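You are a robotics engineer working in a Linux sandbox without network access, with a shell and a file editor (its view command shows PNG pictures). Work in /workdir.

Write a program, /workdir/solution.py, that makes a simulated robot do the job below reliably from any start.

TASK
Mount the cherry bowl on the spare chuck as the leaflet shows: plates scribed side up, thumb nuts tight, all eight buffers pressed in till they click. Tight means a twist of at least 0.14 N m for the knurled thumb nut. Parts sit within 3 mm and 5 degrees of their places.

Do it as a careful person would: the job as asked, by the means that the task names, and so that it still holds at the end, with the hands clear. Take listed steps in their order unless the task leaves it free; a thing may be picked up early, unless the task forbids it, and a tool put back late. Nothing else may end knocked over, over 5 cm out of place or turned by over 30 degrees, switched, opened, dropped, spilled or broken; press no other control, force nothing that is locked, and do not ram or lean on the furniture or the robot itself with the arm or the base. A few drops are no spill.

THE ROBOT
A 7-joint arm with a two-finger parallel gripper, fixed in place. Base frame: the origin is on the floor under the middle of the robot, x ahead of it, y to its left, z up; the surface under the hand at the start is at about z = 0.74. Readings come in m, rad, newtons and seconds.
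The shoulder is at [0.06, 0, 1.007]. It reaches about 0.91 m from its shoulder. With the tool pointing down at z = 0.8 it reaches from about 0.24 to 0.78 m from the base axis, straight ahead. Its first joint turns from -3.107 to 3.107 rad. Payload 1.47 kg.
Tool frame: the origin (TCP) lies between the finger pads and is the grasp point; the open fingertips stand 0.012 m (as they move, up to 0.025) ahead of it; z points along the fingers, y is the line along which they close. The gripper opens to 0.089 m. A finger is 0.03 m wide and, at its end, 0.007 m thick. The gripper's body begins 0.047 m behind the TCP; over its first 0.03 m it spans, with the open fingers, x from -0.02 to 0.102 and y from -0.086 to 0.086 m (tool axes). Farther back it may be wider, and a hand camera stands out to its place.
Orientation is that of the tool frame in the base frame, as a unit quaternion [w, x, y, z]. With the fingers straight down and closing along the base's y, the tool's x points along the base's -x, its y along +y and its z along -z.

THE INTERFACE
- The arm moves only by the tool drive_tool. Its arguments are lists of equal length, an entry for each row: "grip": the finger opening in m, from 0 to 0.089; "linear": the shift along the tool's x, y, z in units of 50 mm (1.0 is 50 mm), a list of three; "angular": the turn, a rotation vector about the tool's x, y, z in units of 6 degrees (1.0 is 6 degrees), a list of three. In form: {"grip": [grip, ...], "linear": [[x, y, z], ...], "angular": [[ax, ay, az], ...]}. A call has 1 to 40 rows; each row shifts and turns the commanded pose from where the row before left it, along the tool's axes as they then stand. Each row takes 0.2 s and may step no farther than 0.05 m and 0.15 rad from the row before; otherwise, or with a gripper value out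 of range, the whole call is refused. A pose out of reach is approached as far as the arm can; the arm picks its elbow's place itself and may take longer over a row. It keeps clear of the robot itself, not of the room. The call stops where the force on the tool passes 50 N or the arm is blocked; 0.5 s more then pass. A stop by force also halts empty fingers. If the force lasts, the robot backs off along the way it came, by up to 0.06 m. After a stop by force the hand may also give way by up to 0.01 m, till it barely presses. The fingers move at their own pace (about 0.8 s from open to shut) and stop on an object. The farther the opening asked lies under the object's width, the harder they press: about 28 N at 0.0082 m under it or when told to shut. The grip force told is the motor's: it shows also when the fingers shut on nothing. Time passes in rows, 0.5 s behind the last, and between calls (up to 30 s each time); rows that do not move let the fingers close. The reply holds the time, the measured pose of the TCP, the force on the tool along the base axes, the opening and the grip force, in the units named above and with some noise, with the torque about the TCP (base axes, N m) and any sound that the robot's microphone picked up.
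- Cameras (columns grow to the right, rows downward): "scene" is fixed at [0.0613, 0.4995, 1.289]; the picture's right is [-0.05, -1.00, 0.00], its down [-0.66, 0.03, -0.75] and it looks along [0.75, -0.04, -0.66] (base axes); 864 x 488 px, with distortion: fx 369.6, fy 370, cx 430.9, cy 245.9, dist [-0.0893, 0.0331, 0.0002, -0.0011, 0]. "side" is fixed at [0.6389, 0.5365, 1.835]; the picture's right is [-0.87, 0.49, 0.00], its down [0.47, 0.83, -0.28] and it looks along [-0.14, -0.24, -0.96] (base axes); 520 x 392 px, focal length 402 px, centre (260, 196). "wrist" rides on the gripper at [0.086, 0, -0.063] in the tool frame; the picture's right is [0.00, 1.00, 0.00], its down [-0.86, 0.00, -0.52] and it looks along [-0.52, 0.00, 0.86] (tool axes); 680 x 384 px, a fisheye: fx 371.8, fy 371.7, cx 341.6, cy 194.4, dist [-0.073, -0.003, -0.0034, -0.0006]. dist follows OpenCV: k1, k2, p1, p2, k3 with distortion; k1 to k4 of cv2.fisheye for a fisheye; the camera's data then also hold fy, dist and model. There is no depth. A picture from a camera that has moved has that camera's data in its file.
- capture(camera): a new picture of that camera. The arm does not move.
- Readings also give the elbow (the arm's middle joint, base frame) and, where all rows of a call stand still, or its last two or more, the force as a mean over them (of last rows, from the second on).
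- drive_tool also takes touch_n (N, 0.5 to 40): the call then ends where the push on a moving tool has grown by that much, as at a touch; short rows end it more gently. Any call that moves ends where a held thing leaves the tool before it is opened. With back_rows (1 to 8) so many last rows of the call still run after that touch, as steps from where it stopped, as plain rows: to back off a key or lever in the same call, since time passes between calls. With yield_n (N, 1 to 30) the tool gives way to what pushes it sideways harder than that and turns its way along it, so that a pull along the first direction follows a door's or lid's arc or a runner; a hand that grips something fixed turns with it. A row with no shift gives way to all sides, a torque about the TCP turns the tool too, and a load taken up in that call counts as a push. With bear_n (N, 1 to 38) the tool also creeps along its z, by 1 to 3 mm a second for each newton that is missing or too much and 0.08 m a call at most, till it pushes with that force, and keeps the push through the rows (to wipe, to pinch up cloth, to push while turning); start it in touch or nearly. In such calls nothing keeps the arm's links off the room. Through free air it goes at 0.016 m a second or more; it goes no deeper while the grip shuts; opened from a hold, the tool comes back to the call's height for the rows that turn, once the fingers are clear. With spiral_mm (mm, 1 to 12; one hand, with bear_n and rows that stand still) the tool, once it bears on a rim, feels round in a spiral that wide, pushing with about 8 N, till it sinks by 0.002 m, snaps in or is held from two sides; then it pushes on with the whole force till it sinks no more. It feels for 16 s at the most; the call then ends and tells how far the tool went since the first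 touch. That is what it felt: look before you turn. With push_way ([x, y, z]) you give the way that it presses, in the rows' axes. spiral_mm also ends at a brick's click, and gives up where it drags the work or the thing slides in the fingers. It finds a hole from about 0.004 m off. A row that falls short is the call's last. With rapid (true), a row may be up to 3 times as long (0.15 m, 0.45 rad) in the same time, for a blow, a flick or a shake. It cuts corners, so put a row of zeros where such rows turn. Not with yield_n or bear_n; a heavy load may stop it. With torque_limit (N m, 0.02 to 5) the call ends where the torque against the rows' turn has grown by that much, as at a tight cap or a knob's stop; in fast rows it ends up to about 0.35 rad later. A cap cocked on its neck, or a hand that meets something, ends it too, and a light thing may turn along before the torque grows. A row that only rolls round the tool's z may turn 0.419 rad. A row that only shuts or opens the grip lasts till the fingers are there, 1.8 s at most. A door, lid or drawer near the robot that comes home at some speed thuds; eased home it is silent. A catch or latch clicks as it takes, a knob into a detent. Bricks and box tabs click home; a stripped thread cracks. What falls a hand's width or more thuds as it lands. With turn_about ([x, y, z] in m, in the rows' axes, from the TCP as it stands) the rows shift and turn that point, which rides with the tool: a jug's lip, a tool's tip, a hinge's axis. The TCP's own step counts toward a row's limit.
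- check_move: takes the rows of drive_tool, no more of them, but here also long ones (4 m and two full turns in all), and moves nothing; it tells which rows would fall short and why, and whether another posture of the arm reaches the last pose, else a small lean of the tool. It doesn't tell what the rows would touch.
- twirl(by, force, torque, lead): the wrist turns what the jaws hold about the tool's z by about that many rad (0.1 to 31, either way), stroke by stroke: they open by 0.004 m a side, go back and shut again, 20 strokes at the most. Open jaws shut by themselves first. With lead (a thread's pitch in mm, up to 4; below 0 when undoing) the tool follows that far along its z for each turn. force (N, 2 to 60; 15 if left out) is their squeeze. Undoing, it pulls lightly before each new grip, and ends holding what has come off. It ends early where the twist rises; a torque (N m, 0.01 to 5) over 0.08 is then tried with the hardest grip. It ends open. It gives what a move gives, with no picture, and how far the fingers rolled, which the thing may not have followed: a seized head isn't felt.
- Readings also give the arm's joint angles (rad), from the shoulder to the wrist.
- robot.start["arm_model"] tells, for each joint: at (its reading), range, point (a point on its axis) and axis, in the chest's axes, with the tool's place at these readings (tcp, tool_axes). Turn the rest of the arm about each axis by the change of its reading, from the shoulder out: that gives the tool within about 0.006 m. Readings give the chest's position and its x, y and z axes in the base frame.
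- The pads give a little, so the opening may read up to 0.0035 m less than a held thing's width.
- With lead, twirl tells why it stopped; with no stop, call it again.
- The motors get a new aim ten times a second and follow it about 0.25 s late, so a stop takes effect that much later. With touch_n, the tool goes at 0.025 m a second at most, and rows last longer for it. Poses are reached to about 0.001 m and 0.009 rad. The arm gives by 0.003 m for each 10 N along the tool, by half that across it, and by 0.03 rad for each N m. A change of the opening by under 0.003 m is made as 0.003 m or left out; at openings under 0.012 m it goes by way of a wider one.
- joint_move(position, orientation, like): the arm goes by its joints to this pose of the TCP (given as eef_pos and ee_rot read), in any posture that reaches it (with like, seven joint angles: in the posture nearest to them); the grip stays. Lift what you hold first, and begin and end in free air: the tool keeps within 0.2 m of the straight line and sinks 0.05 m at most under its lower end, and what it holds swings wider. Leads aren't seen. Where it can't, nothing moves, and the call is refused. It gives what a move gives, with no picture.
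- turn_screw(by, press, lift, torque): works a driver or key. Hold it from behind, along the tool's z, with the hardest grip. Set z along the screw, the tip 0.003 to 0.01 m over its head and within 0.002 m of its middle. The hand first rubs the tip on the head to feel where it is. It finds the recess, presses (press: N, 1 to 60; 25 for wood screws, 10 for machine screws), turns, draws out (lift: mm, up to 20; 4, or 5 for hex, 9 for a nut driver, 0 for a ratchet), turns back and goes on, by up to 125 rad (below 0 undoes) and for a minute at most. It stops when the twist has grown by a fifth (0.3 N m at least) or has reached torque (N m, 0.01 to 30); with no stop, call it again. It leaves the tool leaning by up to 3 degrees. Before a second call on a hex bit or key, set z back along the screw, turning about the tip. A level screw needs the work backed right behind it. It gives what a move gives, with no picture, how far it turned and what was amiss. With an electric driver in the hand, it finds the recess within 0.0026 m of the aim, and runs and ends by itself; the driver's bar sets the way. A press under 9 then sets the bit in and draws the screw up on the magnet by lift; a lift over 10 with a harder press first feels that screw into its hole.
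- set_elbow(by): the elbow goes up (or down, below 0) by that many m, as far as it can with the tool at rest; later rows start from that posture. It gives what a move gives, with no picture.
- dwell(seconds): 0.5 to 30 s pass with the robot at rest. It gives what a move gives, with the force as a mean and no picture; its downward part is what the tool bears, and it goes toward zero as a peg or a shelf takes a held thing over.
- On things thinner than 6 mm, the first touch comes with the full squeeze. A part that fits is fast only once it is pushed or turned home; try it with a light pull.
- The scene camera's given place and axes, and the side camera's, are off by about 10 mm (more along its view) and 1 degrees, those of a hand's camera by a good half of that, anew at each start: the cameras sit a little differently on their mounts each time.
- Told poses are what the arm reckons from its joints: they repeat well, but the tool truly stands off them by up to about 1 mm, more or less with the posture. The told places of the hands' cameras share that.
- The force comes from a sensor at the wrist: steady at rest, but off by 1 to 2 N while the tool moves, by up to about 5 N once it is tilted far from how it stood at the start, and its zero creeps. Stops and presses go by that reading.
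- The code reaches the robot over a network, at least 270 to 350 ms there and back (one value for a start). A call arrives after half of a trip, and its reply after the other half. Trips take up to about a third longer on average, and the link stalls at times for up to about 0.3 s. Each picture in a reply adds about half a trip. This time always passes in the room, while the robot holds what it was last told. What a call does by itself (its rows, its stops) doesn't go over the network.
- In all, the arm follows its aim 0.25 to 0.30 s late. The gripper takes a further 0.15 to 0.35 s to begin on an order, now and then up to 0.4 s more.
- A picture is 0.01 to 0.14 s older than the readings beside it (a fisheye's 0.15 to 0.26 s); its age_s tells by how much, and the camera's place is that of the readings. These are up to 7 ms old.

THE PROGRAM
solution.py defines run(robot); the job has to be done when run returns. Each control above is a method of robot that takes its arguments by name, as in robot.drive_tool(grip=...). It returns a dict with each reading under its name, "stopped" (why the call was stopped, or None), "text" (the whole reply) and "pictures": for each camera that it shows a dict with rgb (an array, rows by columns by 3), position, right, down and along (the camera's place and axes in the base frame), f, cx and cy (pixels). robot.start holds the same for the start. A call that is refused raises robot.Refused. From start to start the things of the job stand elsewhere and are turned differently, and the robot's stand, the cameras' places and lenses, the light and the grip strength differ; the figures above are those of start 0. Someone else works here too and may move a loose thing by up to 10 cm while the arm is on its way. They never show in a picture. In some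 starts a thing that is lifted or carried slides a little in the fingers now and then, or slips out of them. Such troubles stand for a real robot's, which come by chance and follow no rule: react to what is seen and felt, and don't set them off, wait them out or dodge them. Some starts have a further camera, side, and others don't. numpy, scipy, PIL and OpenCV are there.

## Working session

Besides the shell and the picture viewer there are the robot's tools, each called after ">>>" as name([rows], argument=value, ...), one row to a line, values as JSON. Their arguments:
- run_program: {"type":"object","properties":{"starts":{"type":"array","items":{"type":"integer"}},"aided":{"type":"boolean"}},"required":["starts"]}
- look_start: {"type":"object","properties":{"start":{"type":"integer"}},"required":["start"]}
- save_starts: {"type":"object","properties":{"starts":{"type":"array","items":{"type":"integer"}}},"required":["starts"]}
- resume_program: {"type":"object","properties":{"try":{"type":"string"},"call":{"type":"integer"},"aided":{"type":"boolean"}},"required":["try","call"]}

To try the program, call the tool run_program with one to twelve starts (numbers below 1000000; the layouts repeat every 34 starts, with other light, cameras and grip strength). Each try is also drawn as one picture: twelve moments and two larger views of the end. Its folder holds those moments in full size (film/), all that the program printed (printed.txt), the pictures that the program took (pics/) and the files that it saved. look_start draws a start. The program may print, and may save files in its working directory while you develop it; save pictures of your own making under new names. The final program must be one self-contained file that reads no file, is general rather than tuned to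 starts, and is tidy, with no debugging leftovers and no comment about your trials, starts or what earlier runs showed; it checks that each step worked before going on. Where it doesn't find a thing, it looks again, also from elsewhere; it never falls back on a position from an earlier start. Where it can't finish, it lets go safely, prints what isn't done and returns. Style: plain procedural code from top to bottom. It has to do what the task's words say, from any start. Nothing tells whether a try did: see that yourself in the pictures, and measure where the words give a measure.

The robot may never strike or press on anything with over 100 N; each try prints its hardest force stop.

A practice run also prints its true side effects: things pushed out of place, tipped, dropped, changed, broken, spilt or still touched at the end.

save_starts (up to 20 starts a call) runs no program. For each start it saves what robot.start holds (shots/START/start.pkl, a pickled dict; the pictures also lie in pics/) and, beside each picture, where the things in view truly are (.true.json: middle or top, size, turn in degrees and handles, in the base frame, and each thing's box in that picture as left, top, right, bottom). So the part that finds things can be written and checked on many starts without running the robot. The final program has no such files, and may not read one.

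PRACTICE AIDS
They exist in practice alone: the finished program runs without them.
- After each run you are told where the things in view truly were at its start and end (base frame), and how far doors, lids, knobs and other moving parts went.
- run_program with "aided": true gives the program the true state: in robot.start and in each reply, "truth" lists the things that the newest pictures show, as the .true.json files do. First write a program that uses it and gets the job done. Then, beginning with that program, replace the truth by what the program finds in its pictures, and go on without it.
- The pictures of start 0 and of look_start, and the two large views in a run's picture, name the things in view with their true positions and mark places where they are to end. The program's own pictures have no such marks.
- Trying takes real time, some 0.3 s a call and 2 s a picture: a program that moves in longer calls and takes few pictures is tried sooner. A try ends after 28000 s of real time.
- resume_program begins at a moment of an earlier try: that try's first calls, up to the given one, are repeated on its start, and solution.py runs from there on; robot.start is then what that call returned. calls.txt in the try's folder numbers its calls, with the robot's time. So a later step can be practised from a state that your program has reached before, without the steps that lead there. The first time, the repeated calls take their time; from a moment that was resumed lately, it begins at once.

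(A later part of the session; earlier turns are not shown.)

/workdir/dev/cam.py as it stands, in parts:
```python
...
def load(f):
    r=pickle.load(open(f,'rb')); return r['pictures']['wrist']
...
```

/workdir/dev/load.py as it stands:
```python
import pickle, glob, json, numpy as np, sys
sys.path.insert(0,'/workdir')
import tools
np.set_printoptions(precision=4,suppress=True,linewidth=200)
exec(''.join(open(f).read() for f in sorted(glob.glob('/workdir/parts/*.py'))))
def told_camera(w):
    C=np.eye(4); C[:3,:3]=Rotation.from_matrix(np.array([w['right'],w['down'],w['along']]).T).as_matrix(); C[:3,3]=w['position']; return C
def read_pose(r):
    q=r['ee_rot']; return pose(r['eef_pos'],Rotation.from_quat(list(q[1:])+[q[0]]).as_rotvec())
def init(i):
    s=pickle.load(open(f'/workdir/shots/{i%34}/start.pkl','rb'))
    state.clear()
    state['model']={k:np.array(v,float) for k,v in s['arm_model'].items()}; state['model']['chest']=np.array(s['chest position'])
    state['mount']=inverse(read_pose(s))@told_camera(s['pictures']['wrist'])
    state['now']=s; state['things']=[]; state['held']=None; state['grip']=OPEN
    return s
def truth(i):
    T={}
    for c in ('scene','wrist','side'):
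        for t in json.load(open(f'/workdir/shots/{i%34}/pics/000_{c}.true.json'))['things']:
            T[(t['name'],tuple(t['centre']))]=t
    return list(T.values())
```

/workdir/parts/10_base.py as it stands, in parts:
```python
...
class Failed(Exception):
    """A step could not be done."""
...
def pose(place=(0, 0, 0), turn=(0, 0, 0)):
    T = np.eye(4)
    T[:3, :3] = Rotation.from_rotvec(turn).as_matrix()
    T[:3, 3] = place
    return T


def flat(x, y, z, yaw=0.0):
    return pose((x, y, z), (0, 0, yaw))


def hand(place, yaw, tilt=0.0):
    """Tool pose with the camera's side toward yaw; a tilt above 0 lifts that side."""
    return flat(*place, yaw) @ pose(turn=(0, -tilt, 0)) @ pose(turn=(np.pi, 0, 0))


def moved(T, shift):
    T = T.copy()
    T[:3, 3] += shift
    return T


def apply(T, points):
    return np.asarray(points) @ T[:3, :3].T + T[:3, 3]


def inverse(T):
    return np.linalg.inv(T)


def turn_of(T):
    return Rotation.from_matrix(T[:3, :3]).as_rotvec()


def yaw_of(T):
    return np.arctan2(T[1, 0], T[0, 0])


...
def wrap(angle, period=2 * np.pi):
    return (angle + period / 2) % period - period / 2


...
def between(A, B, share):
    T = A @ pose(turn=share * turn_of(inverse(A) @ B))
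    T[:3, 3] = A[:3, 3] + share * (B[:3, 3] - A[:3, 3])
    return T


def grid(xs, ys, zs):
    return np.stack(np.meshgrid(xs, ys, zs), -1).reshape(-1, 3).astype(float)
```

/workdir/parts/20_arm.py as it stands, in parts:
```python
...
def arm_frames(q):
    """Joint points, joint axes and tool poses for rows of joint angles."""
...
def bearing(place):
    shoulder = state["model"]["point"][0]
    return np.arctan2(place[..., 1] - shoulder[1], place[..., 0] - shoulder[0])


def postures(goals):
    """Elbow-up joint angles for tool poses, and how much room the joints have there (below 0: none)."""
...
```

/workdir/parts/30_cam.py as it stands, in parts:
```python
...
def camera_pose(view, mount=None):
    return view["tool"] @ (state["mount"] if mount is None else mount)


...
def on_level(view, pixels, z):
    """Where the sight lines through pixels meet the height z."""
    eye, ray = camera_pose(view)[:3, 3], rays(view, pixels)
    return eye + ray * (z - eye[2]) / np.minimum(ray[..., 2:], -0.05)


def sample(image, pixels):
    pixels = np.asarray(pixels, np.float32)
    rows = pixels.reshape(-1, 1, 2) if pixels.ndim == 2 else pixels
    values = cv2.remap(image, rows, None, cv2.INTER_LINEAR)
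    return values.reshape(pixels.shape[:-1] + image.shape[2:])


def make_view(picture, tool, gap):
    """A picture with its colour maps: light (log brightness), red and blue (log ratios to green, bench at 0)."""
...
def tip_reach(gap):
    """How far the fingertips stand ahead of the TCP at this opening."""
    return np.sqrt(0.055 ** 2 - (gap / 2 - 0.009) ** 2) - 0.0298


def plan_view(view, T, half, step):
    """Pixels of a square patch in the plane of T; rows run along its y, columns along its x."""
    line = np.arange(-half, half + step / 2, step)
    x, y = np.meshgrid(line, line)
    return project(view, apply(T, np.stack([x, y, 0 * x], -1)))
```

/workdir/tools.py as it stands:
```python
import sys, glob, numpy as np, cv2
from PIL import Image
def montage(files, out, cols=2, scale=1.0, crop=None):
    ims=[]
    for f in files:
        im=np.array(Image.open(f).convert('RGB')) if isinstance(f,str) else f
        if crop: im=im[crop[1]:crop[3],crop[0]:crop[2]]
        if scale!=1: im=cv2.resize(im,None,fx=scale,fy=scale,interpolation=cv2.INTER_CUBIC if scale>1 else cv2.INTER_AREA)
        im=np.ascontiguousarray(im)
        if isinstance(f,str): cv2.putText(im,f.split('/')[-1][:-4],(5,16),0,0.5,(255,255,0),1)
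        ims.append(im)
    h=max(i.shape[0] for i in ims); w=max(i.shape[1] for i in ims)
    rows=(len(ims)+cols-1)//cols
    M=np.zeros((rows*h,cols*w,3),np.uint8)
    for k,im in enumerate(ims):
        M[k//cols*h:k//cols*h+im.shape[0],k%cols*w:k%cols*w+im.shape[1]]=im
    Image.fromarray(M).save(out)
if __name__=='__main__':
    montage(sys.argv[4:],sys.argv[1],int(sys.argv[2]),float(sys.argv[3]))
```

View /workdir/tmp/m.png

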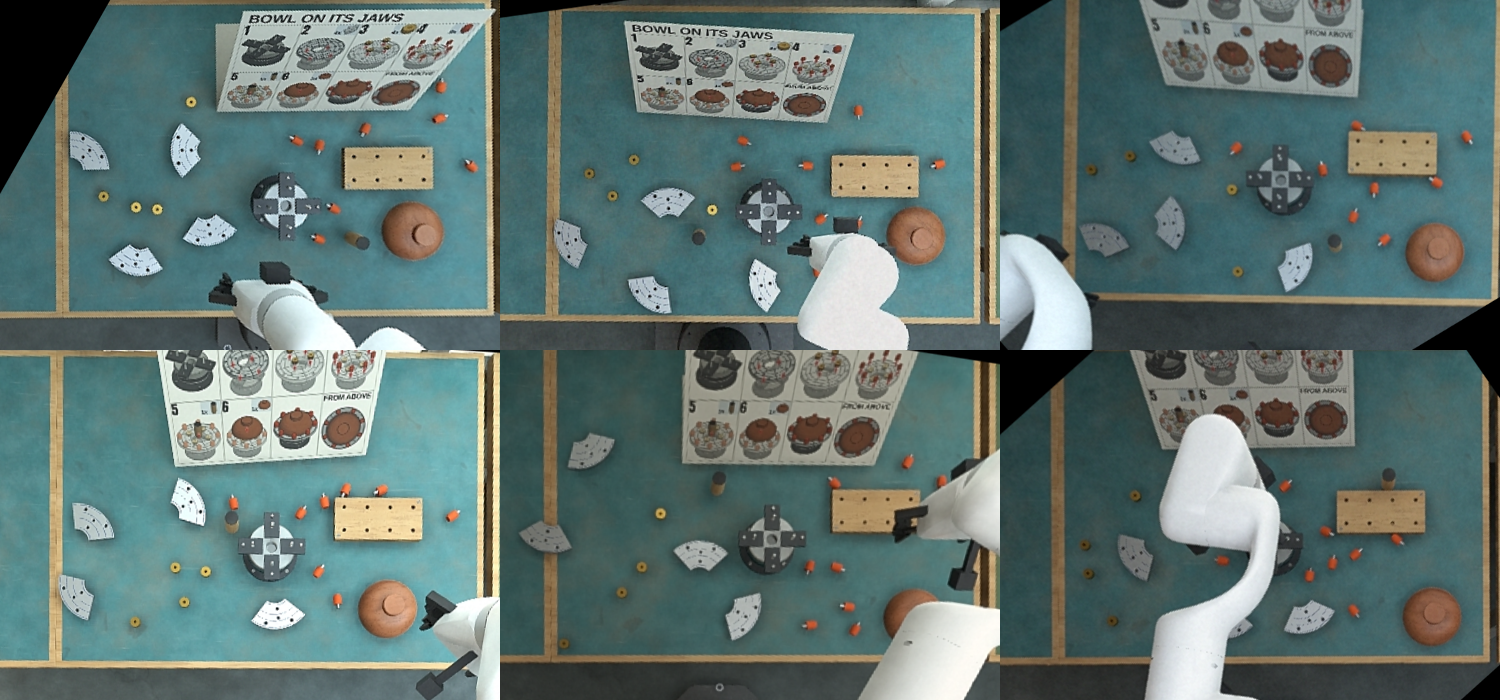

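```bash
cd /workdir; cat > parts/25_clear.py <<'EOF'


# ---------------------------------------------------------------- clearance

def solids(thing):
    """A thing's simple solids: shape, pose and half sizes."""
    return [(shape, thing["T"] @ pose(middle), half) for shape, middle, half in SOLIDS[thing["kind"]]]


def obstacles(*ignored):
    return [solid for thing in state["things"] if not any(thing is other for other in ignored)
            for solid in solids(thing)]


def distances(points, obstacle_list):
    """Signed distance from each point to the nearest solid."""
    nearest = np.full(len(points), 1.0)
    low, high = points.min(0) - 0.1, points.max(0) + 0.1
    for shape, T, half in obstacle_list:
        size = np.linalg.norm(half)
        if np.any(T[:3, 3] + size < low) or np.any(T[:3, 3] - size > high):
            continue
        local = (points - T[:3, 3]) @ T[:3, :3]
        over = np.abs(local) - half
        if shape != "box":
            radius = np.hypot(local[:, 0], local[:, 1])
            over[:, 0], over[:, 1] = radius - half[0], -1
            if shape == "sector":
                over[:, 1] = np.maximum(PLATE_INNER - radius, (np.abs(local[:, 1]) - local[:, 0]) / np.sqrt(2))
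        nearest = np.minimum(nearest, np.linalg.norm(np.maximum(over, 0), axis=1) + np.minimum(over.max(1), 0))
    return nearest


def finger_points(gap):
    tip, inner = tip_reach(gap), gap / 2
    across = np.linspace(-0.016, 0.016, 7)
    one = np.vstack([grid(across, inner + np.array([0, 0.007]), tip - np.array([0, 0.005, 0.01, 0.02, 0.03, 0.04])),
                     grid(across[::2], [inner + 0.014], tip - np.array([0.012, 0.024])),
                     grid(across[::3], [inner + 0.019], tip - np.array([0.036, 0.046])),
                     grid(across[::3], inner + np.array([0.028, 0.04]), tip - np.array([0.053, 0.068]))])
    return np.vstack([one, one * [1, -1, 1]])


def body_points():
    palm = [grid(np.linspace(-x, x, 4), np.linspace(-y, y, 7), [z])
            for x, y, z in ((0.02, 0.04, -0.047), (0.026, 0.048, -0.067), (0.031, 0.05, -0.09),
                            (0.035, 0.048, -0.115), (0.038, 0.04, -0.14))]
    camera = [grid([x], [-0.02, 0, 0.02], [z]) for x, z in ((0.096, -0.056), (0.076, -0.068), (0.104, -0.07),
              (0.112, -0.085), (0.09, -0.1), (0.07, -0.105), (0.055, -0.115))]
    return np.vstack(palm + camera + [grid([-0.056, -0.043], [-0.02, 0, 0.02], [-0.078, -0.1, -0.12])])


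def hand_points(gap):
    """Points on the hand and on what it holds, in the tool frame."""
    points = [finger_points(gap), body_points()]
    if state["held"]:
        points.append(apply(state["held"]["in_hand"], outline_points(state["held"]["kind"])))
    return np.vstack(points)


def outline_points(kind):
    """Points on the upper and lower edges of a part's solids, in its own frame."""
    points = []
    for shape, middle, half in SOLIDS[kind]:
        angles = np.linspace(-45, 45, 13) * DEG if shape == "sector" else np.arange(16) * np.pi / 8
        for radius in (PLATE_INNER, 0.055, half[0]) if shape == "sector" else half[:1]:
            points += [middle + radius * way(a) + z * UP for a in angles for z in (-half[2], half[2])]
    return np.array(points)


def arm_clearance(q, obstacle_list):
    """Least distance from the wrist and forearm to the bench and the solids, for rows of joint angles."""
    points, axes, T = arm_frames(q)
    balls = np.stack([T[:, :3, 3] - d * T[:, :3, 2] for d in (0.165, 0.2, 0.235, 0.27)]
                     + [points[:, 5] - d * axes[:, 4] for d in (0, 0.05, 0.1, 0.15)], 1)
    room = np.minimum(distances(balls.reshape(-1, 3), obstacle_list).reshape(len(q), -1), balls[..., 2] - BENCH)
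    return (room - [0.042, 0.045, 0.055, 0.055, 0.065, 0.055, 0.05, 0.05]).min(1)


def hand_clearance(poses, gap, obstacle_list):
    """Least distance from the hand to the solids, for each pose."""
    local = hand_points(gap)
    points = np.concatenate([apply(T, local) for T in poses])
    return distances(points, obstacle_list).reshape(len(poses), -1).min(1)


def lifted(T, height, gap):
    """The pose raised till no point of the hand is under this height above the bench."""
    return moved(T, max(0, BENCH + height - apply(T, hand_points(gap))[:, 2].min()) * UP)
EOF
cat > parts/15_parts.py <<'EOF'


# ---------------------------------------------------------------- the parts' measures
# Frames: z points up as mounted. Chuck: on its axis, level with the jaws' tops. Plate: under the
# middle of its arcs, x toward the outer arc. Buffer: at its shoulder. The others: under their middles.

JAW_HEIGHT = 0.065
PLATE_INNER, PLATE_OUTER, PLATE_THICK = 0.026, 0.084, 0.012

SOLIDS = {
    "plate": [("sector", (0, 0, 0.006), (PLATE_OUTER, PLATE_OUTER, 0.006))],
    "nut": [("drum", (0, 0, 0.007), (0.011, 0.011, 0.007))],
    "buffer": [("drum", (0, 0, 0.0105), (0.009, 0.009, 0.0105)), ("drum", (0, 0, -0.005), (0.0035, 0.0035, 0.005))],
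    "plug": [("drum", (0, 0, 0.035), (0.014, 0.014, 0.035))],
    "bowl": [("drum", (0, 0, z / 2), (r, r, z / 2)) for r, z in ((0.064, 0.022), (0.055, 0.037), (0.04, 0.048), (0.02, 0.058))],
    "chuck": [("drum", (0, 0, -0.061), (0.062, 0.062, 0.004)), ("drum", (0, 0, -0.035), (0.048, 0.048, 0.03)),
              ("box", (0, 0, -0.003), (0.068, 0.015, 0.003)), ("box", (0, 0, -0.003), (0.015, 0.068, 0.003))]
             + [("drum", 0.04 * way(k * np.pi / 2) + 0.013 * UP, (0.003, 0.003, 0.013)) for k in range(4)]
             + [("drum", 0.06 * way(k * np.pi / 2) + 0.005 * UP, (0.003, 0.003, 0.005)) for k in range(4)],
    "rack": [("box", (0, 0, 0.011), (0.045, 0.095, 0.011))],
    "leaflet": [("box", (0.1, 0, 0.135), (0.1, 0.2, 0.135))],
    "column": [("drum", (0, 0, 0.17), (0.09, 0.09, 0.17))],
}
EOF
cat > parts/40_move.py <<'EOF'


# ---------------------------------------------------------------- moving

def read_pose(reading):
    return pose(reading["eef_pos"], Rotation.from_quat(np.roll(reading["ee_rot"], -1)).as_rotvec())


def tool():
    return read_pose(state["now"])


def drive(robot, poses, grip=None, step=0.04, rest=2, **options):
    """Takes the tool through the poses, then lets it rest for some rows. Returns why it was stopped, or None."""
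    if grip is not None:
        state["grip"] = float(grip)
    rows, last = [], tool()
    for goal in poses:
        change = inverse(last) @ goal
        count = int(np.ceil(max(np.linalg.norm(change[:3, 3]) / step, np.linalg.norm(turn_of(change)) / 0.14, 1e-9)))
        stages = [between(last, goal, k / count) for k in range(count + 1)]
        rows += [inverse(a) @ b for a, b in zip(stages, stages[1:])]
        last = goal
    rows += [np.eye(4)] * rest
    for part in np.array_split(rows, -(-len(rows) // 40)):
        state["now"] = robot.drive_tool(grip=[state["grip"]] * len(part),
                                        linear=[(row[:3, 3] / 0.05).tolist() for row in part],
                                        angular=[(turn_of(row) / (6 * DEG)).tolist() for row in part], **options)
        if state["now"]["stopped"]:
            break
    return state["now"]["stopped"]


def miss(goal):
    """How far the tool is from a pose, a turn counted at a lever of 50 mm."""
    change = inverse(tool()) @ goal
    return max(np.linalg.norm(change[:3, 3]), 0.05 * np.linalg.norm(turn_of(change)))


def settle(robot, goal, tolerance=0.35 * MM):
    for _ in range(4):
        if miss(goal) < tolerance or drive(robot, [goal]):
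            break


def swing(q_from, q_to, height, gap):
    """Tool poses and joint angles along a move by the joints, the hand kept above a height."""
    q = np.linspace(q_from, q_to, int(np.abs((q_to - q_from) * [5, 5, 1, 4, 1.5, 2, 1]).max() / 0.12) + 2)
    return [lifted(T, height, gap) for T in arm_frames(q)[2]], q


def travel(robot, goal, grip=None):
    """Goes up, across and down to a pose in free air, round what stands in the way."""
    gap = max(state["now"]["finger_gap"], grip or 0)
    solid_list = obstacles(state["held"])
    start = tool()
    for height, detour in ((0.115, False), (0.115, True), (0.2, False), (0.2, True), (0.29, False)):
        stops = [lifted(goal, height, gap)]
        if detour:
            side = bearing((start[:3, 3] + goal[:3, 3]) / 2)
            stops.insert(0, lifted(hand(state["model"]["point"][0] + 0.42 * way(side), side), height, gap))
        q_stops = np.vstack([state["now"]["joint angles"], postures(stops)[0]])
        legs = [swing(a, b, height, gap) for a, b in zip(q_stops, q_stops[1:])]
        route = [T for poses, _ in legs for T in poses[1:]][:-1] + [stops[-1]]
        if min(hand_clearance(route, gap, solid_list).min(),
               arm_clearance(np.vstack([q for _, q in legs]), solid_list).min()) > 0.008:
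            break
    else:
        raise Failed("no clear way for the arm")
    stopped = drive(robot, [lifted(start, height, gap)] + route + [goal], grip, rest=3)
    if stopped or miss(goal) > 4 * MM:
        raise Failed("the arm did not get to its goal (%s)" % stopped)


def choose(candidates, costs, gap, margin, solid_list=None):
    """Index of the best candidate, each a list of tool poses that must be in reach and clear; else None."""
    solid_list = obstacles(state["held"]) if solid_list is None else solid_list
    count = len(candidates[0])
    q, room = postures([T for poses in candidates for T in poses])
    q, room = q.reshape(-1, count, 7), room.reshape(-1, count).min(1)
    room[np.ptp(q, axis=1).max(1) > 1.5] = -1
    effort = np.abs(q[:, 0] - state["now"]["joint angles"]) @ [0.05, 0, 0, 0, 0.05, 0, 0.05]
    totals = np.array(costs) + effort + 2 * np.maximum(0.3 - room, 0)
    best, best_total = None, np.inf
    for k in np.argsort(totals):
        if totals[k] >= best_total:
            break
        if room[k] > 0:
            clear = min(hand_clearance(candidates[k], gap, solid_list).min(), arm_clearance(q[k], solid_list).min())
            total = totals[k] + 200 * max(margin + 5 * MM - clear, 0)
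            if clear > margin and total < best_total:
                best, best_total = k, total
    return best


def snap(robot):
    picture = robot.capture(camera="wrist")["pictures"]["wrist"]
    return make_view(picture, tool(), state["now"]["finger_gap"])


def look_at(robot, target, distance, yaw=None, tilts=(0, 15, 30, 45), ignored=None):
    """A picture of a point, from a side where nothing hides it (near yaw, if that is given)."""
    hiding = obstacles(state["held"], ignored)
    candidates, costs = [], []
    for tilt in tilts:
        for turn in np.arange(0, 360, 15) * DEG:
            T = hand((0, 0, 0), turn + (yaw or 0), tilt * DEG)
            eye = T @ state["mount"]
            sight = target - np.outer(np.linspace(0.02, distance, 25), eye[:3, 2])
            candidates.append([lifted(moved(T, sight[-1] - eye[:3, 3]), 0.085, OPEN)])
            costs.append(abs(tilt - 25) / 100 + 3 * (distances(sight, hiding).min() < 0.012)
                         + (0 if yaw is None else 2 * abs(wrap(turn))))
    best = choose(candidates, costs, OPEN, 0.015)
    if best is None:
        return None
    travel(robot, candidates[best][0], None if state["held"] else OPEN)
    return snap(robot)
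EOF
cat > parts/50_find.py <<'EOF'


# ---------------------------------------------------------------- finding things

def spot_chuck(view):
    """Score and rough pose of what looks most like the chuck's dark cross of jaws."""
    step, half = 2 * MM, 0.45
    middle = on_level(view, [view["cx"], view["cy"]], BENCH + JAW_HEIGHT)
    pixels = plan_view(view, flat(*middle), half, step)
    free, red, blue, light = (sample(view[key], pixels) for key in ("free", "red", "blue", "light"))
    bench = free * (red < 0.17) * (blue > -0.15)
    grey = free * (red > 0.2) * (red < 0.55) * (np.abs(blue) < 0.2)
    dark = grey * (light < -0.05)
    x, y = np.meshgrid(*2 * [np.arange(-0.09, 0.091, step)])
    r = np.hypot(x, y)
    around = np.minimum(share(bench, (r > 0.072) & (r < 0.09)), 0.6) + share(grey, r < 0.04)
    best = (-9, None)
    for yaw in np.arange(0, 90, 5) * DEG:
        u, v = np.abs(x * np.cos(yaw) + y * np.sin(yaw)), np.abs(y * np.cos(yaw) - x * np.sin(yaw))
        along, across = np.maximum(u, v), np.minimum(u, v)
        jaws = (along > 0.019) & (along < 0.066) & (across < 0.014)
        gaps = ((across > 0.018) & (r < 0.07)) | ((along > 0.072) & (r < 0.085))
        _, score, _, at = cv2.minMaxLoc(around + share(dark, jaws) - share(dark, gaps))
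        if score > best[0]:
            best = (score, flat(*(middle[:2] + np.array(at) * step + 0.09 - half), middle[2], yaw))
    return best


def share(image, mask):
    """The image's mean under the mask, for each place of the mask."""
    return cv2.matchTemplate(image.astype(np.float32), (mask / mask.sum()).astype(np.float32), cv2.TM_CCORR)
EOF
cat > dev/hooks.py <<'EOF'

import pickle as _pk, time as _time
_log = {"n": 0}
_snap0, _drive0 = snap, drive
def snap(robot, name=None):
    r = robot.capture(camera="wrist"); w = r["pictures"]["wrist"]
    _log["n"] += 1
    _pk.dump(dict(pic=w, tool=tool(), gap=state["now"]["finger_gap"], now={k: v for k, v in state["now"].items() if k != "pictures"}, truth=r.get("truth"), mount=state["mount"], things=state["things"], held=state["held"]), open("v%03d.pkl" % _log["n"], "wb"))
    LOG("snap", _log["n"])
    return make_view(w, tool(), state["now"]["finger_gap"])
def LOG(*a):
    with open("log.txt", "a") as f:
        print("%.0f" % state["now"]["time"], *[np.round(x, 4).tolist() if isinstance(x, (np.ndarray, float, np.floating)) else x for x in a], file=f)
def drive(robot, poses, grip=None, step=0.04, rest=2, **o):
    s = _drive0(robot, poses, grip, step, rest, **o); r = state["now"]
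    extra = [l for l in r["text"].split("\n") if not l.startswith(("time", "eef", "ee_", "contact", "moment", "finger_gap", "gripper", "joint", "elbow", "chest", "mean force"))]
    LOG("  drive", len(poses), o, r["eef_pos"], "err", (1000 * (tool()[:3, 3] - poses[-1][:3, 3])).round(1).tolist() if len(poses) else "", "F", r["contact_force"], "gap", r["finger_gap"], r["gripper_force"], "q", np.round(r["joint angles"], 1).tolist(), [e[:150] for e in extra] or "")
    return s
def begin(robot):
    s = robot.start
    am = s.get("arm_model") or _pk.load(open("/workdir/shots/0/start.pkl", "rb"))["arm_model"]
    state["model"] = {k: np.array(v, float) for k, v in am.items()}; state["model"]["chest"] = np.array(s["chest position"])
    w = s["pictures"]["wrist"]
    C = pose(w["position"], Rotation.from_matrix(np.array([w["right"], w["down"], w["along"]]).T).as_rotvec())
    state.update(now=s, things=[dict(kind="column", T=flat(0.06, 0, BENCH))], held=None, grip=OPEN, mount=inverse(read_pose(s)) @ C)
    return make_view(w, tool(), OPEN)
EOF
cat > build.sh <<'EOF'
#!/bin/bash
# build.sh [experiment]: joins the parts into solution.py
cd /workdir
if [ -n "$1" ]; then cat parts/*.py dev/hooks.py $1 > solution.py; else cat parts/*.py > solution.py; fi
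python3 -c "import ast;ast.parse(open('solution.py').read())"
EOF
chmod +x build.sh
cat > dev/e1.py <<'EOF'
def run(robot):
    v = begin(robot)
    sc, C = spot_chuck(v)
    az = np.arctan2(C[1, 3], C[0, 3]); yaw = az + wrap(yaw_of(C) - az, np.pi / 2)
    B = flat(C[0, 3], C[1, 3], BENCH, yaw)
    state["things"] += [dict(kind="chuck", T=C), dict(kind="leaflet", T=B @ flat(0.19, 0, 0)), dict(kind="rack", T=B @ flat(0.08, -0.225, 0))]
    az = bearing(C[:3, 3])
    for y in (0.33, 0.0, -0.3):
        for x in (-0.11, 0.13):
            look_at(robot, apply(B, [x, y, 0]), 0.33)
    for y, t, d in ((-140, 0, 0.17), (-70, 0, 0.22), (0, 0, 0.17), (0, 30, 0.2), (70, 0, 0.22), (140, 0, 0.17)):
        look_at(robot, apply(B, [0.08, -0.225, 0.02]), d, az + y * DEG, (t,))
    for y, t, d in ((140, 0, 0.17), (70, 0, 0.17), (0, 0, 0.17), (0, 30, 0.17), (-70, 0, 0.17), (-140, 0, 0.17)):
        look_at(robot, C[:3, 3], d, az + y * DEG, (t,), state["things"][1])
EOF
./build.sh dev/e1.py
```

```text
(no output)
```

>>> run_program(starts=[0,8,24,30])

```text
start 0: the program ran to its end; ended at 147 s after 39 calls; force stops 0; side effects: none; picture: runs/006_start0/film.png
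truly, at the start (base frame, m): quarter plate middle [0.447, 0.365, 0.746], turned -171.0 degrees; quarter plate middle [0.621, 0.415, 0.746], turned 91.0 degrees; quarter plate middle [0.382, 0.524, 0.746], turned 170.0 degrees; quarter plate middle [0.616, 0.629, 0.746], turned -44.0 degrees; padded support plug middle [0.429, 0.058, 0.775], turned 59.0 degrees; upturned cherry bowl middle [0.442, -0.078, 0.769], turned -168.0 degrees; knurled thumb nut middle [0.493, 0.477, 0.747], turned 128.0 degrees; knurled thumb nut middle [0.725, 0.403, 0.747], turned 126.0 degrees; knurled thumb nut middle [0.498, 0.523, 0.747], turned 138.0 degrees; knurled thumb nut middle [0.522, 0.593, 0.747], turned -39.0 degrees; rubber buffer middle [0.494, 0.096, 0.749], turned -119.0 degrees; rubber buffer middle [0.642, 0.176, 0.749], turned -118.0 degrees; rubber buffer middle [0.626, 0.124, 0.749], turned -9.0 degrees; rubber buffer middle [0.662, 0.026, 0.749], turned -27.0 degrees; rubber buffer middle [0.428, 0.13, 0.749], turned -111.0 degrees; rubber buffer middle [0.586, -0.204, 0.749], turned -140.0 degrees
truly, at the end (base frame, m): quarter plate middle [0.447, 0.365, 0.746], turned -171.0 degrees; quarter plate middle [0.621, 0.415, 0.746], turned 91.0 degrees; quarter plate middle [0.382, 0.524, 0.746], turned 170.0 degrees; quarter plate middle [0.616, 0.629, 0.746], turned -44.0 degrees; padded support plug middle [0.429, 0.058, 0.775], turned 59.0 degrees; upturned cherry bowl middle [0.442, -0.078, 0.769], turned -168.0 degrees; knurled thumb nut middle [0.493, 0.477, 0.747], turned 128.0 degrees; knurled thumb nut middle [0.725, 0.403, 0.747], turned 126.0 degrees; knurled thumb nut middle [0.498, 0.523, 0.747], turned 138.0 degrees; knurled thumb nut middle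 [0.522, 0.593, 0.747], turned -39.0 degrees; rubber buffer middle [0.494, 0.096, 0.749], turned -119.0 degrees; rubber buffer middle [0.642, 0.176, 0.749], turned -118.0 degrees; rubber buffer middle [0.626, 0.124, 0.749], turned -9.0 degrees; rubber buffer middle [0.662, 0.026, 0.749], turned -27.0 degrees; rubber buffer middle [0.428, 0.13, 0.749], turned -111.0 degrees; rubber buffer middle [0.586, -0.204, 0.749], turned -140.0 degrees

start 8: the program ran to its end; ended at 126 s after 37 calls; force stops 0; side effects: none; picture: runs/006_start8/film.png
truly, at the start (base frame, m): quarter plate middle [0.418, 0.582, 0.746], turned -129.0 degrees; quarter plate middle [0.306, 0.525, 0.746], turned -31.0 degrees; quarter plate middle [0.126, 0.525, 0.746], turned 56.0 degrees; quarter plate middle [0.258, 0.754, 0.746], turned 115.0 degrees; padded support plug middle [0.65, 0.131, 0.775], turned -138.0 degrees; upturned cherry bowl middle [0.35, 0.296, 0.769], turned -138.0 degrees; knurled thumb nut middle [0.173, 0.656, 0.747], turned 39.0 degrees; knurled thumb nut middle [0.072, 0.7, 0.747], turned -86.0 degrees; knurled thumb nut middle [0.23, 0.392, 0.747], turned -162.0 degrees; knurled thumb nut middle [0.138, 0.694, 0.747], turned -132.0 degrees; rubber buffer middle [0.757, 0.399, 0.749], turned 61.0 degrees; rubber buffer middle [0.509, 0.453, 0.749], turned 12.0 degrees; rubber buffer middle [0.439, 0.21, 0.749], turned -70.0 degrees; rubber buffer middle [0.462, 0.323, 0.749], turned 108.0 degrees; rubber buffer middle [0.533, 0.459, 0.749], turned -60.0 degrees; rubber buffer middle [0.594, 0.173, 0.749], turned -24.0 degrees
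truly, at the end (base frame, m): quarter plate middle [0.418, 0.582, 0.746], turned -129.0 degrees; quarter plate middle [0.306, 0.525, 0.746], turned -31.0 degrees; quarter plate middle [0.126, 0.525, 0.746], turned 56.0 degrees; quarter plate middle [0.258, 0.754, 0.746], turned 115.0 degrees; padded support plug middle [0.65, 0.131, 0.775], turned -138.0 degrees; upturned cherry bowl middle [0.35, 0.296, 0.769], turned -138.0 degrees; knurled thumb nut middle [0.173, 0.656, 0.747], turned 39.0 degrees; knurled thumb nut middle [0.072, 0.7, 0.747], turned -86.0 degrees; knurled thumb nut middle [0.23, 0.392, 0.747], turned -162.0 degrees; knurled thumb nut middle [0.138, 0.694, 0.747], turned -132.0 degrees; rubber buffer middle [0.757, 0.399, 0.749], turned 61.0 degrees; rubber buffer middle [0.509, 0.453, 0.749], turned 12.0 degrees; rubber buffer middle [0.439, 0.21, 0.749], turned -70.0 degrees; rubber buffer middle [0.462, 0.323, 0.749], turned 108.0 degrees; rubber buffer middle [0.533, 0.459, 0.749], turned -60.0 degrees; rubber buffer middle [0.594, 0.173, 0.749], turned -24.0 degrees

start 24: the program ran to its end; ended at 178 s after 44 calls; force stops 0; side effects: none; picture: runs/006_start24/film.png
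truly, at the start (base frame, m): quarter plate middle [0.355, -0.24, 0.746], turned 28.0 degrees; quarter plate middle [0.434, 0.073, 0.746], turned -23.0 degrees; quarter plate middle [0.27, 0.02, 0.746], turned -49.0 degrees; quarter plate middle [0.464, 0.273, 0.746], turned 162.0 degrees; padded support plug middle [0.338, -0.138, 0.775], turned -176.0 degrees; upturned cherry bowl middle [0.33, -0.487, 0.769], turned -87.0 degrees; knurled thumb nut middle [0.572, 0.002, 0.747], turned 78.0 degrees; knurled thumb nut middle [0.331, -0.07, 0.747], turned 89.0 degrees; knurled thumb nut middle [0.285, 0.122, 0.747], turned -51.0 degrees; knurled thumb nut middle [0.245, 0.213, 0.747], turned -112.0 degrees; rubber buffer middle [0.431, -0.423, 0.749], turned 86.0 degrees; rubber buffer middle [0.385, -0.05, 0.749], turned -116.0 degrees; rubber buffer middle [0.406, -0.363, 0.749], turned 19.0 degrees; rubber buffer middle [0.259, -0.297, 0.749], turned -167.0 degrees; rubber buffer middle [0.58, -0.148, 0.749], turned 94.0 degrees; rubber buffer middle [0.473, -0.417, 0.749], turned -109.0 degrees
truly, at the end (base frame, m): quarter plate middle [0.355, -0.24, 0.746], turned 28.0 degrees; quarter plate middle [0.434, 0.073, 0.746], turned -23.0 degrees; quarter plate middle [0.27, 0.02, 0.746], turned -49.0 degrees; quarter plate middle [0.464, 0.273, 0.746], turned 162.0 degrees; padded support plug middle [0.338, -0.138, 0.775], turned -176.0 degrees; upturned cherry bowl middle [0.33, -0.487, 0.769], turned -87.0 degrees; knurled thumb nut middle [0.572, 0.002, 0.747], turned 78.0 degrees; knurled thumb nut middle [0.331, -0.07, 0.747], turned 89.0 degrees; knurled thumb nut middle [0.285, 0.122, 0.747], turned -51.0 degrees; knurled thumb nut middle [0.245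, 0.213, 0.747], turned -112.0 degrees; rubber buffer middle [0.431, -0.423, 0.749], turned 86.0 degrees; rubber buffer middle [0.385, -0.05, 0.749], turned -116.0 degrees; rubber buffer middle [0.406, -0.363, 0.749], turned 19.0 degrees; rubber buffer middle [0.259, -0.297, 0.749], turned -167.0 degrees; rubber buffer middle [0.58, -0.148, 0.749], turned 94.0 degrees; rubber buffer middle [0.473, -0.417, 0.749], turned -109.0 degrees

start 30: the program ran to its end; ended at 142 s after 35 calls; force stops 0; side effects: none; picture: runs/006_start30/film.png
truly, at the start (base frame, m): quarter plate middle [0.317, 0.461, 0.746], turned -166.0 degrees; quarter plate middle [0.509, 0.532, 0.746], turned 76.0 degrees; quarter plate middle [0.374, 0.295, 0.746], turned 90.0 degrees; quarter plate middle [0.413, 0.719, 0.746], turned -74.0 degrees; padded support plug middle [0.43, 0.372, 0.775], turned -129.0 degrees; upturned cherry bowl middle [0.661, 0.19, 0.769], turned 44.0 degrees; knurled thumb nut middle [0.226, 0.563, 0.747], turned 26.0 degrees; knurled thumb nut middle [0.195, 0.476, 0.747], turned 37.0 degrees; knurled thumb nut middle [0.326, 0.64, 0.747], turned -36.0 degrees; knurled thumb nut middle [0.387, 0.545, 0.747], turned 134.0 degrees; rubber buffer middle [0.847, 0.367, 0.749], turned 176.0 degrees; rubber buffer middle [0.706, 0.086, 0.749], turned -61.0 degrees; rubber buffer middle [0.603, 0.323, 0.749], turned -164.0 degrees; rubber buffer middle [0.693, 0.43, 0.749], turned -63.0 degrees; rubber buffer middle [0.489, 0.245, 0.749], turned 134.0 degrees; rubber buffer middle [0.652, 0.461, 0.749], turned 143.0 degrees
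truly, at the end (base frame, m): quarter plate middle [0.317, 0.461, 0.746], turned -166.0 degrees; quarter plate middle [0.509, 0.532, 0.746], turned 76.0 degrees; quarter plate middle [0.374, 0.295, 0.746], turned 90.0 degrees; quarter plate middle [0.413, 0.719, 0.746], turned -74.0 degrees; padded support plug middle [0.43, 0.372, 0.775], turned -129.0 degrees; upturned cherry bowl middle [0.661, 0.19, 0.769], turned 44.0 degrees; knurled thumb nut middle [0.226, 0.563, 0.747], turned 26.0 degrees; knurled thumb nut middle [0.195, 0.476, 0.747], turned 37.0 degrees; knurled thumb nut middle [0.326, 0.64, 0.747], turned -36.0 degrees; knurled thumb nut middle [0.387, 0.545, 0.747], turned 134.0 degrees; rubber buffer middle [0.847, 0.367, 0.749], turned 176.0 degrees; rubber buffer middle [0.706, 0.086, 0.749], turned -61.0 degrees; rubber buffer middle [0.603, 0.323, 0.749], turned -164.0 degrees; rubber buffer middle [0.693, 0.43, 0.749], turned -63.0 degrees; rubber buffer middle [0.489, 0.245, 0.749], turned 134.0 degrees; rubber buffer middle [0.652, 0.461, 0.749], turned 143.0 degrees
```

```bash
cd /workdir; ls runs; cat runs/*_start30/log.txt | cut -c1-220 | grep -v snap
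```

```text
003_start0
004_start0
005_start0
006_start0
006_start24
006_start30
006_start8
15   drive 62 {} [0.2404, 0.5458, 0.9729] err [-0.3, -0.1, 0.4] F [0.2, 0.4, -0.1] gap 0.0888 0.1 q [1.4, 0.6, -0.6, 1.3, 0.7, 1.7, -2.3] 
21   drive 20 {} [0.3825, 0.6822, 0.9732] err [-0.8, 0.5, 0.7] F [-0.4, 0.3, -0.3] gap 0.0888 0.0 q [1.4, 0.9, -0.7, 1.0, 1.1, 1.2, -1.2] 
34   drive 50 {} [0.4298, 0.2792, 0.973] err [1.3, 0.2, 0.5] F [-0.2, 0.0, -0.2] gap 0.0888 0.0 q [1.4, -0.4, -0.8, 2.4, 0.2, 0.6, -0.9] 
46   drive 40 {} [0.5986, 0.4484, 0.9717] err [0.4, -0.3, -0.8] F [0.0, -0.1, -0.4] gap 0.0888 0.1 q [1.1, 0.6, -0.6, 1.4, 0.9, 0.9, -1.2] 
58   drive 45 {} [0.6249, 0.0772, 0.9739] err [0.1, 0.8, 1.4] F [0.2, 0.2, -0.3] gap 0.0888 0.1 q [0.9, 0.2, -0.9, 2.0, 0.7, 0.7, -1.2] 
67   drive 36 {} [0.7948, 0.2446, 0.9721] err [0.3, -1.5, -0.4] F [0.0, -0.2, -0.2] gap 0.0888 0.0 q [0.6, 0.9, -0.6, 1.0, 0.9, 1.0, -0.9] 
75   drive 30 {} [0.7183, 0.264, 0.8853] err [0.0, 0.5, 0.2] F [0.1, 0.3, -0.3] gap 0.0888 0.1 q [0.6, 1.2, -0.9, 0.6, 0.8, 1.6, 2.3] 
86   drive 41 {} [0.7025, 0.2642, 0.8629] err [0.1, 0.3, 0.4] F [0.0, 0.1, -0.5] gap 0.0888 0.1 q [0.9, 0.7, -0.6, 1.6, 1.0, 0.6, -1.0] 
96   drive 35 {} [0.7036, 0.2925, 0.8849] err [-0.0, -0.2, -0.2] F [0.4, 0.1, -0.1] gap 0.0888 0.1 q [0.5, 1.1, -0.3, 0.6, 0.3, 1.4, -2.6] 
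105   drive 34 {} [0.5139, 0.3912, 0.8869] err [0.3, 0.6, -0.4] F [0.4, -0.2, -0.4] gap 0.0888 0.0 q [1.0, 0.5, -0.4, 1.6, 0.2, 1.1, -2.6] 
110   drive 16 {} [0.5152, 0.3938, 0.8877] err [0.3, 0.5, 0.4] F [0.1, 0.0, -0.1] gap 0.0888 0.2 q [1.2, 0.6, -0.6, 1.6, 0.4, 1.1, -1.5] 
117   drive 23 {} [0.5178, 0.3928, 0.8874] err [-0.0, -0.2, 0.1] F [0.1, 0.1, -0.3] gap 0.0888 0.1 q [1.3, 0.7, -0.8, 1.5, 0.5, 1.2, -0.3] 
125   drive 29 {} [0.4936, 0.359, 0.8775] err [-0.2, -0.2, -0.0] F [0.0, 0.0, -0.4] gap 0.0888 0.0 q [1.4, 0.3, -0.7, 2.2, 1.0, 0.3, -1.1] 
133   drive 30 {} [0.5184, 0.3907, 0.8875] err [-0.2, 0.6, 0.2] F [-0.1, 0.0, -0.1] gap 0.0888 0.0 q [1.4, 0.8, -1.0, 1.5, 0.7, 1.2, 0.8] 
142   drive 33 {} [0.5168, 0.388, 0.8873] err [0.7, -0.4, 0.0] F [0.1, 0.0, -0.1] gap 0.0888 0.0 q [1.5, 0.9, -1.2, 1.5, 0.8, 1.3, 2.0] 
```

```bash
cd /workdir; cat >> dev/load.py <<'EOF'
def lv(run,n,keep=False):
    d=pickle.load(open(f'/workdir/runs/{run}/v{n:03d}.pkl','rb'))
    if not keep: state['mount']=d['mount']
    v=make_view(d['pic'],d['tool'],d['gap']); v['d']=d; return v
def mont(run,ns,cols=3,scale=0.8,crop=None,out='/workdir/tmp/m.png'):
    ims=[]
    for n in ns:
        im=pickle.load(open(f'/workdir/runs/{run}/v{n:03d}.pkl','rb'))['pic']['rgb'].copy()
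        if crop: im=np.ascontiguousarray(im[crop[1]:crop[3],crop[0]:crop[2]])
        cv2.putText(im,str(n),(5,20),0,0.6,(255,255,0),2); ims.append(im)
    tools.montage(ims,out,cols,scale)
EOF
python3 - <<'EOF'
exec(open('/workdir/dev/load.py').read())
mont('006_start8',range(1,13),3,0.8)
for run in ('006_start0','006_start8'):
  print(run)
  for n in range(7,19):
    try: v=lv(run,n)
    except: continue
    told=told_camera(v['d']['pic']); mine=v['tool']@pose((0.086,0,-0.063))
    print(n,(1000*(told[:3,3]-mine[:3,3])).round(2), (turn_of(inverse(camera_pose(v))@told)/DEG).round(2), np.round(v['d']['now']['joint angles'],1))
EOF
```

```text
006_start0
7 [-1.13 -0.53  0.39] [0.08 0.02 0.05] [ 0.6  0.4 -0.7  2.   0.3  0.9  1.7]
8 [-0.95 -0.37  0.06] [0.09 0.13 0.08] [ 0.4  0.4 -0.5  1.9  0.2  1.   0.6]
9 [-0.44 -0.2   0.25] [-0.05  0.11  0.02] [ 0.3  0.4 -0.3  2.   0.2  0.8 -1.1]
10 [-0.42 -0.44  0.22] [-0.04  0.1  -0.01] [ 0.2  0.1 -0.2  2.4  1.   0.3 -1.4]
11 [-0.97 -0.4  -0.  ] [-0.06  0.02 -0.04] [ 0.3  0.3 -0.2  1.9  0.1  0.9 -1.7]
12 [-0.59 -0.27  0.24] [ 0.07 -0.01  0.07] [ 0.1  0.3 -0.2  2.   0.1  0.8 -2.7]
13 [-1.   -0.74 -0.01] [-0.08 -0.01 -0.09] [ 0.4  0.2  0.1  2.1 -0.   0.9 -2.4]
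14 [-0.87 -0.3  -0.2 ] [-0.01  0.07 -0.02] [ 0.5  0.2 -0.   2.1  0.   0.9 -1.2]
15 [-0.32 -0.72  0.09] [-0.12  0.07  0.07] [ 0.6  0.2 -0.2  2.1  0.   0.9 -0. ]
16 [-0.66 -0.54 -0.02] [-0.05  0.02  0.02] [ 0.6 -0.1 -0.1  2.6  0.7  0.1 -0.9]
17 [-0.47 -0.83 -0.07] [0.06 0.16 0.07] [ 0.6  0.2 -0.2  2.1  0.   0.9  1.2]
18 [-0.72 -0.62  0.04] [0.04 0.12 0.03] [ 0.7  0.2 -0.2  2.1  0.1  0.9  2.4]
006_start8
7 [-0.74  0.55  0.09] [0.06 0.03 0.  ] [ 0.9  0.9 -0.6  1.3  0.5  1.2  1.8]
8 [-0.74  0.56  0.01] [-0.11  0.04  0.02] [ 0.7  0.9 -0.4  1.1  0.3  1.3  0.7]
9 [-0.44  0.93 -0.27] [-0.1  -0.08  0.01] [ 0.7  0.8 -0.2  1.3  0.2  1.1 -0.2]
10 [-0.82  0.81  0.37] [-0.05  0.03 -0.06] [ 0.5  0.4  0.   2.   0.7  0.3 -1. ]
11 [-1.04  0.98 -0.02] [-0.08 -0.04  0.02] [ 0.6  0.7  0.   1.2 -0.   1.2 -1.5]
12 [-0.94  0.61  0.09] [-0.05 -0.11  0.03] [ 0.4  0.8  0.2  1.3 -0.2  1.1 -2.7]
13 [-0.74  0.8   0.24] [ 0.02 -0.09  0.04] [ 0.6  0.4  0.4  1.8 -0.2  1.  -2.3]
14 [-0.81  0.84  0.06] [-0.1  -0.04  0.01] [ 0.8  0.4  0.2  1.8 -0.1  1.  -1.2]
15 [-0.69  0.99 -0.26] [-0.16 -0.01  0.04] [ 0.9  0.4 -0.   1.8  0.   1.  -0. ]
16 [-0.67  0.94  0.07] [-0.11 -0.05 -0.11] [ 1.1  0.1 -0.3  2.4 -0.7  0.2  0.9]
17 [-0.75  0.93  0.19] [-0.08  0.01 -0.  ] [ 1.   0.4 -0.2  1.8  0.1  1.   1.2]
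18 [-0.85  0.36  0.16] [0.01 0.04 0.07] [ 1.2  0.4 -0.4  1.8  0.2  1.   2.3]
```

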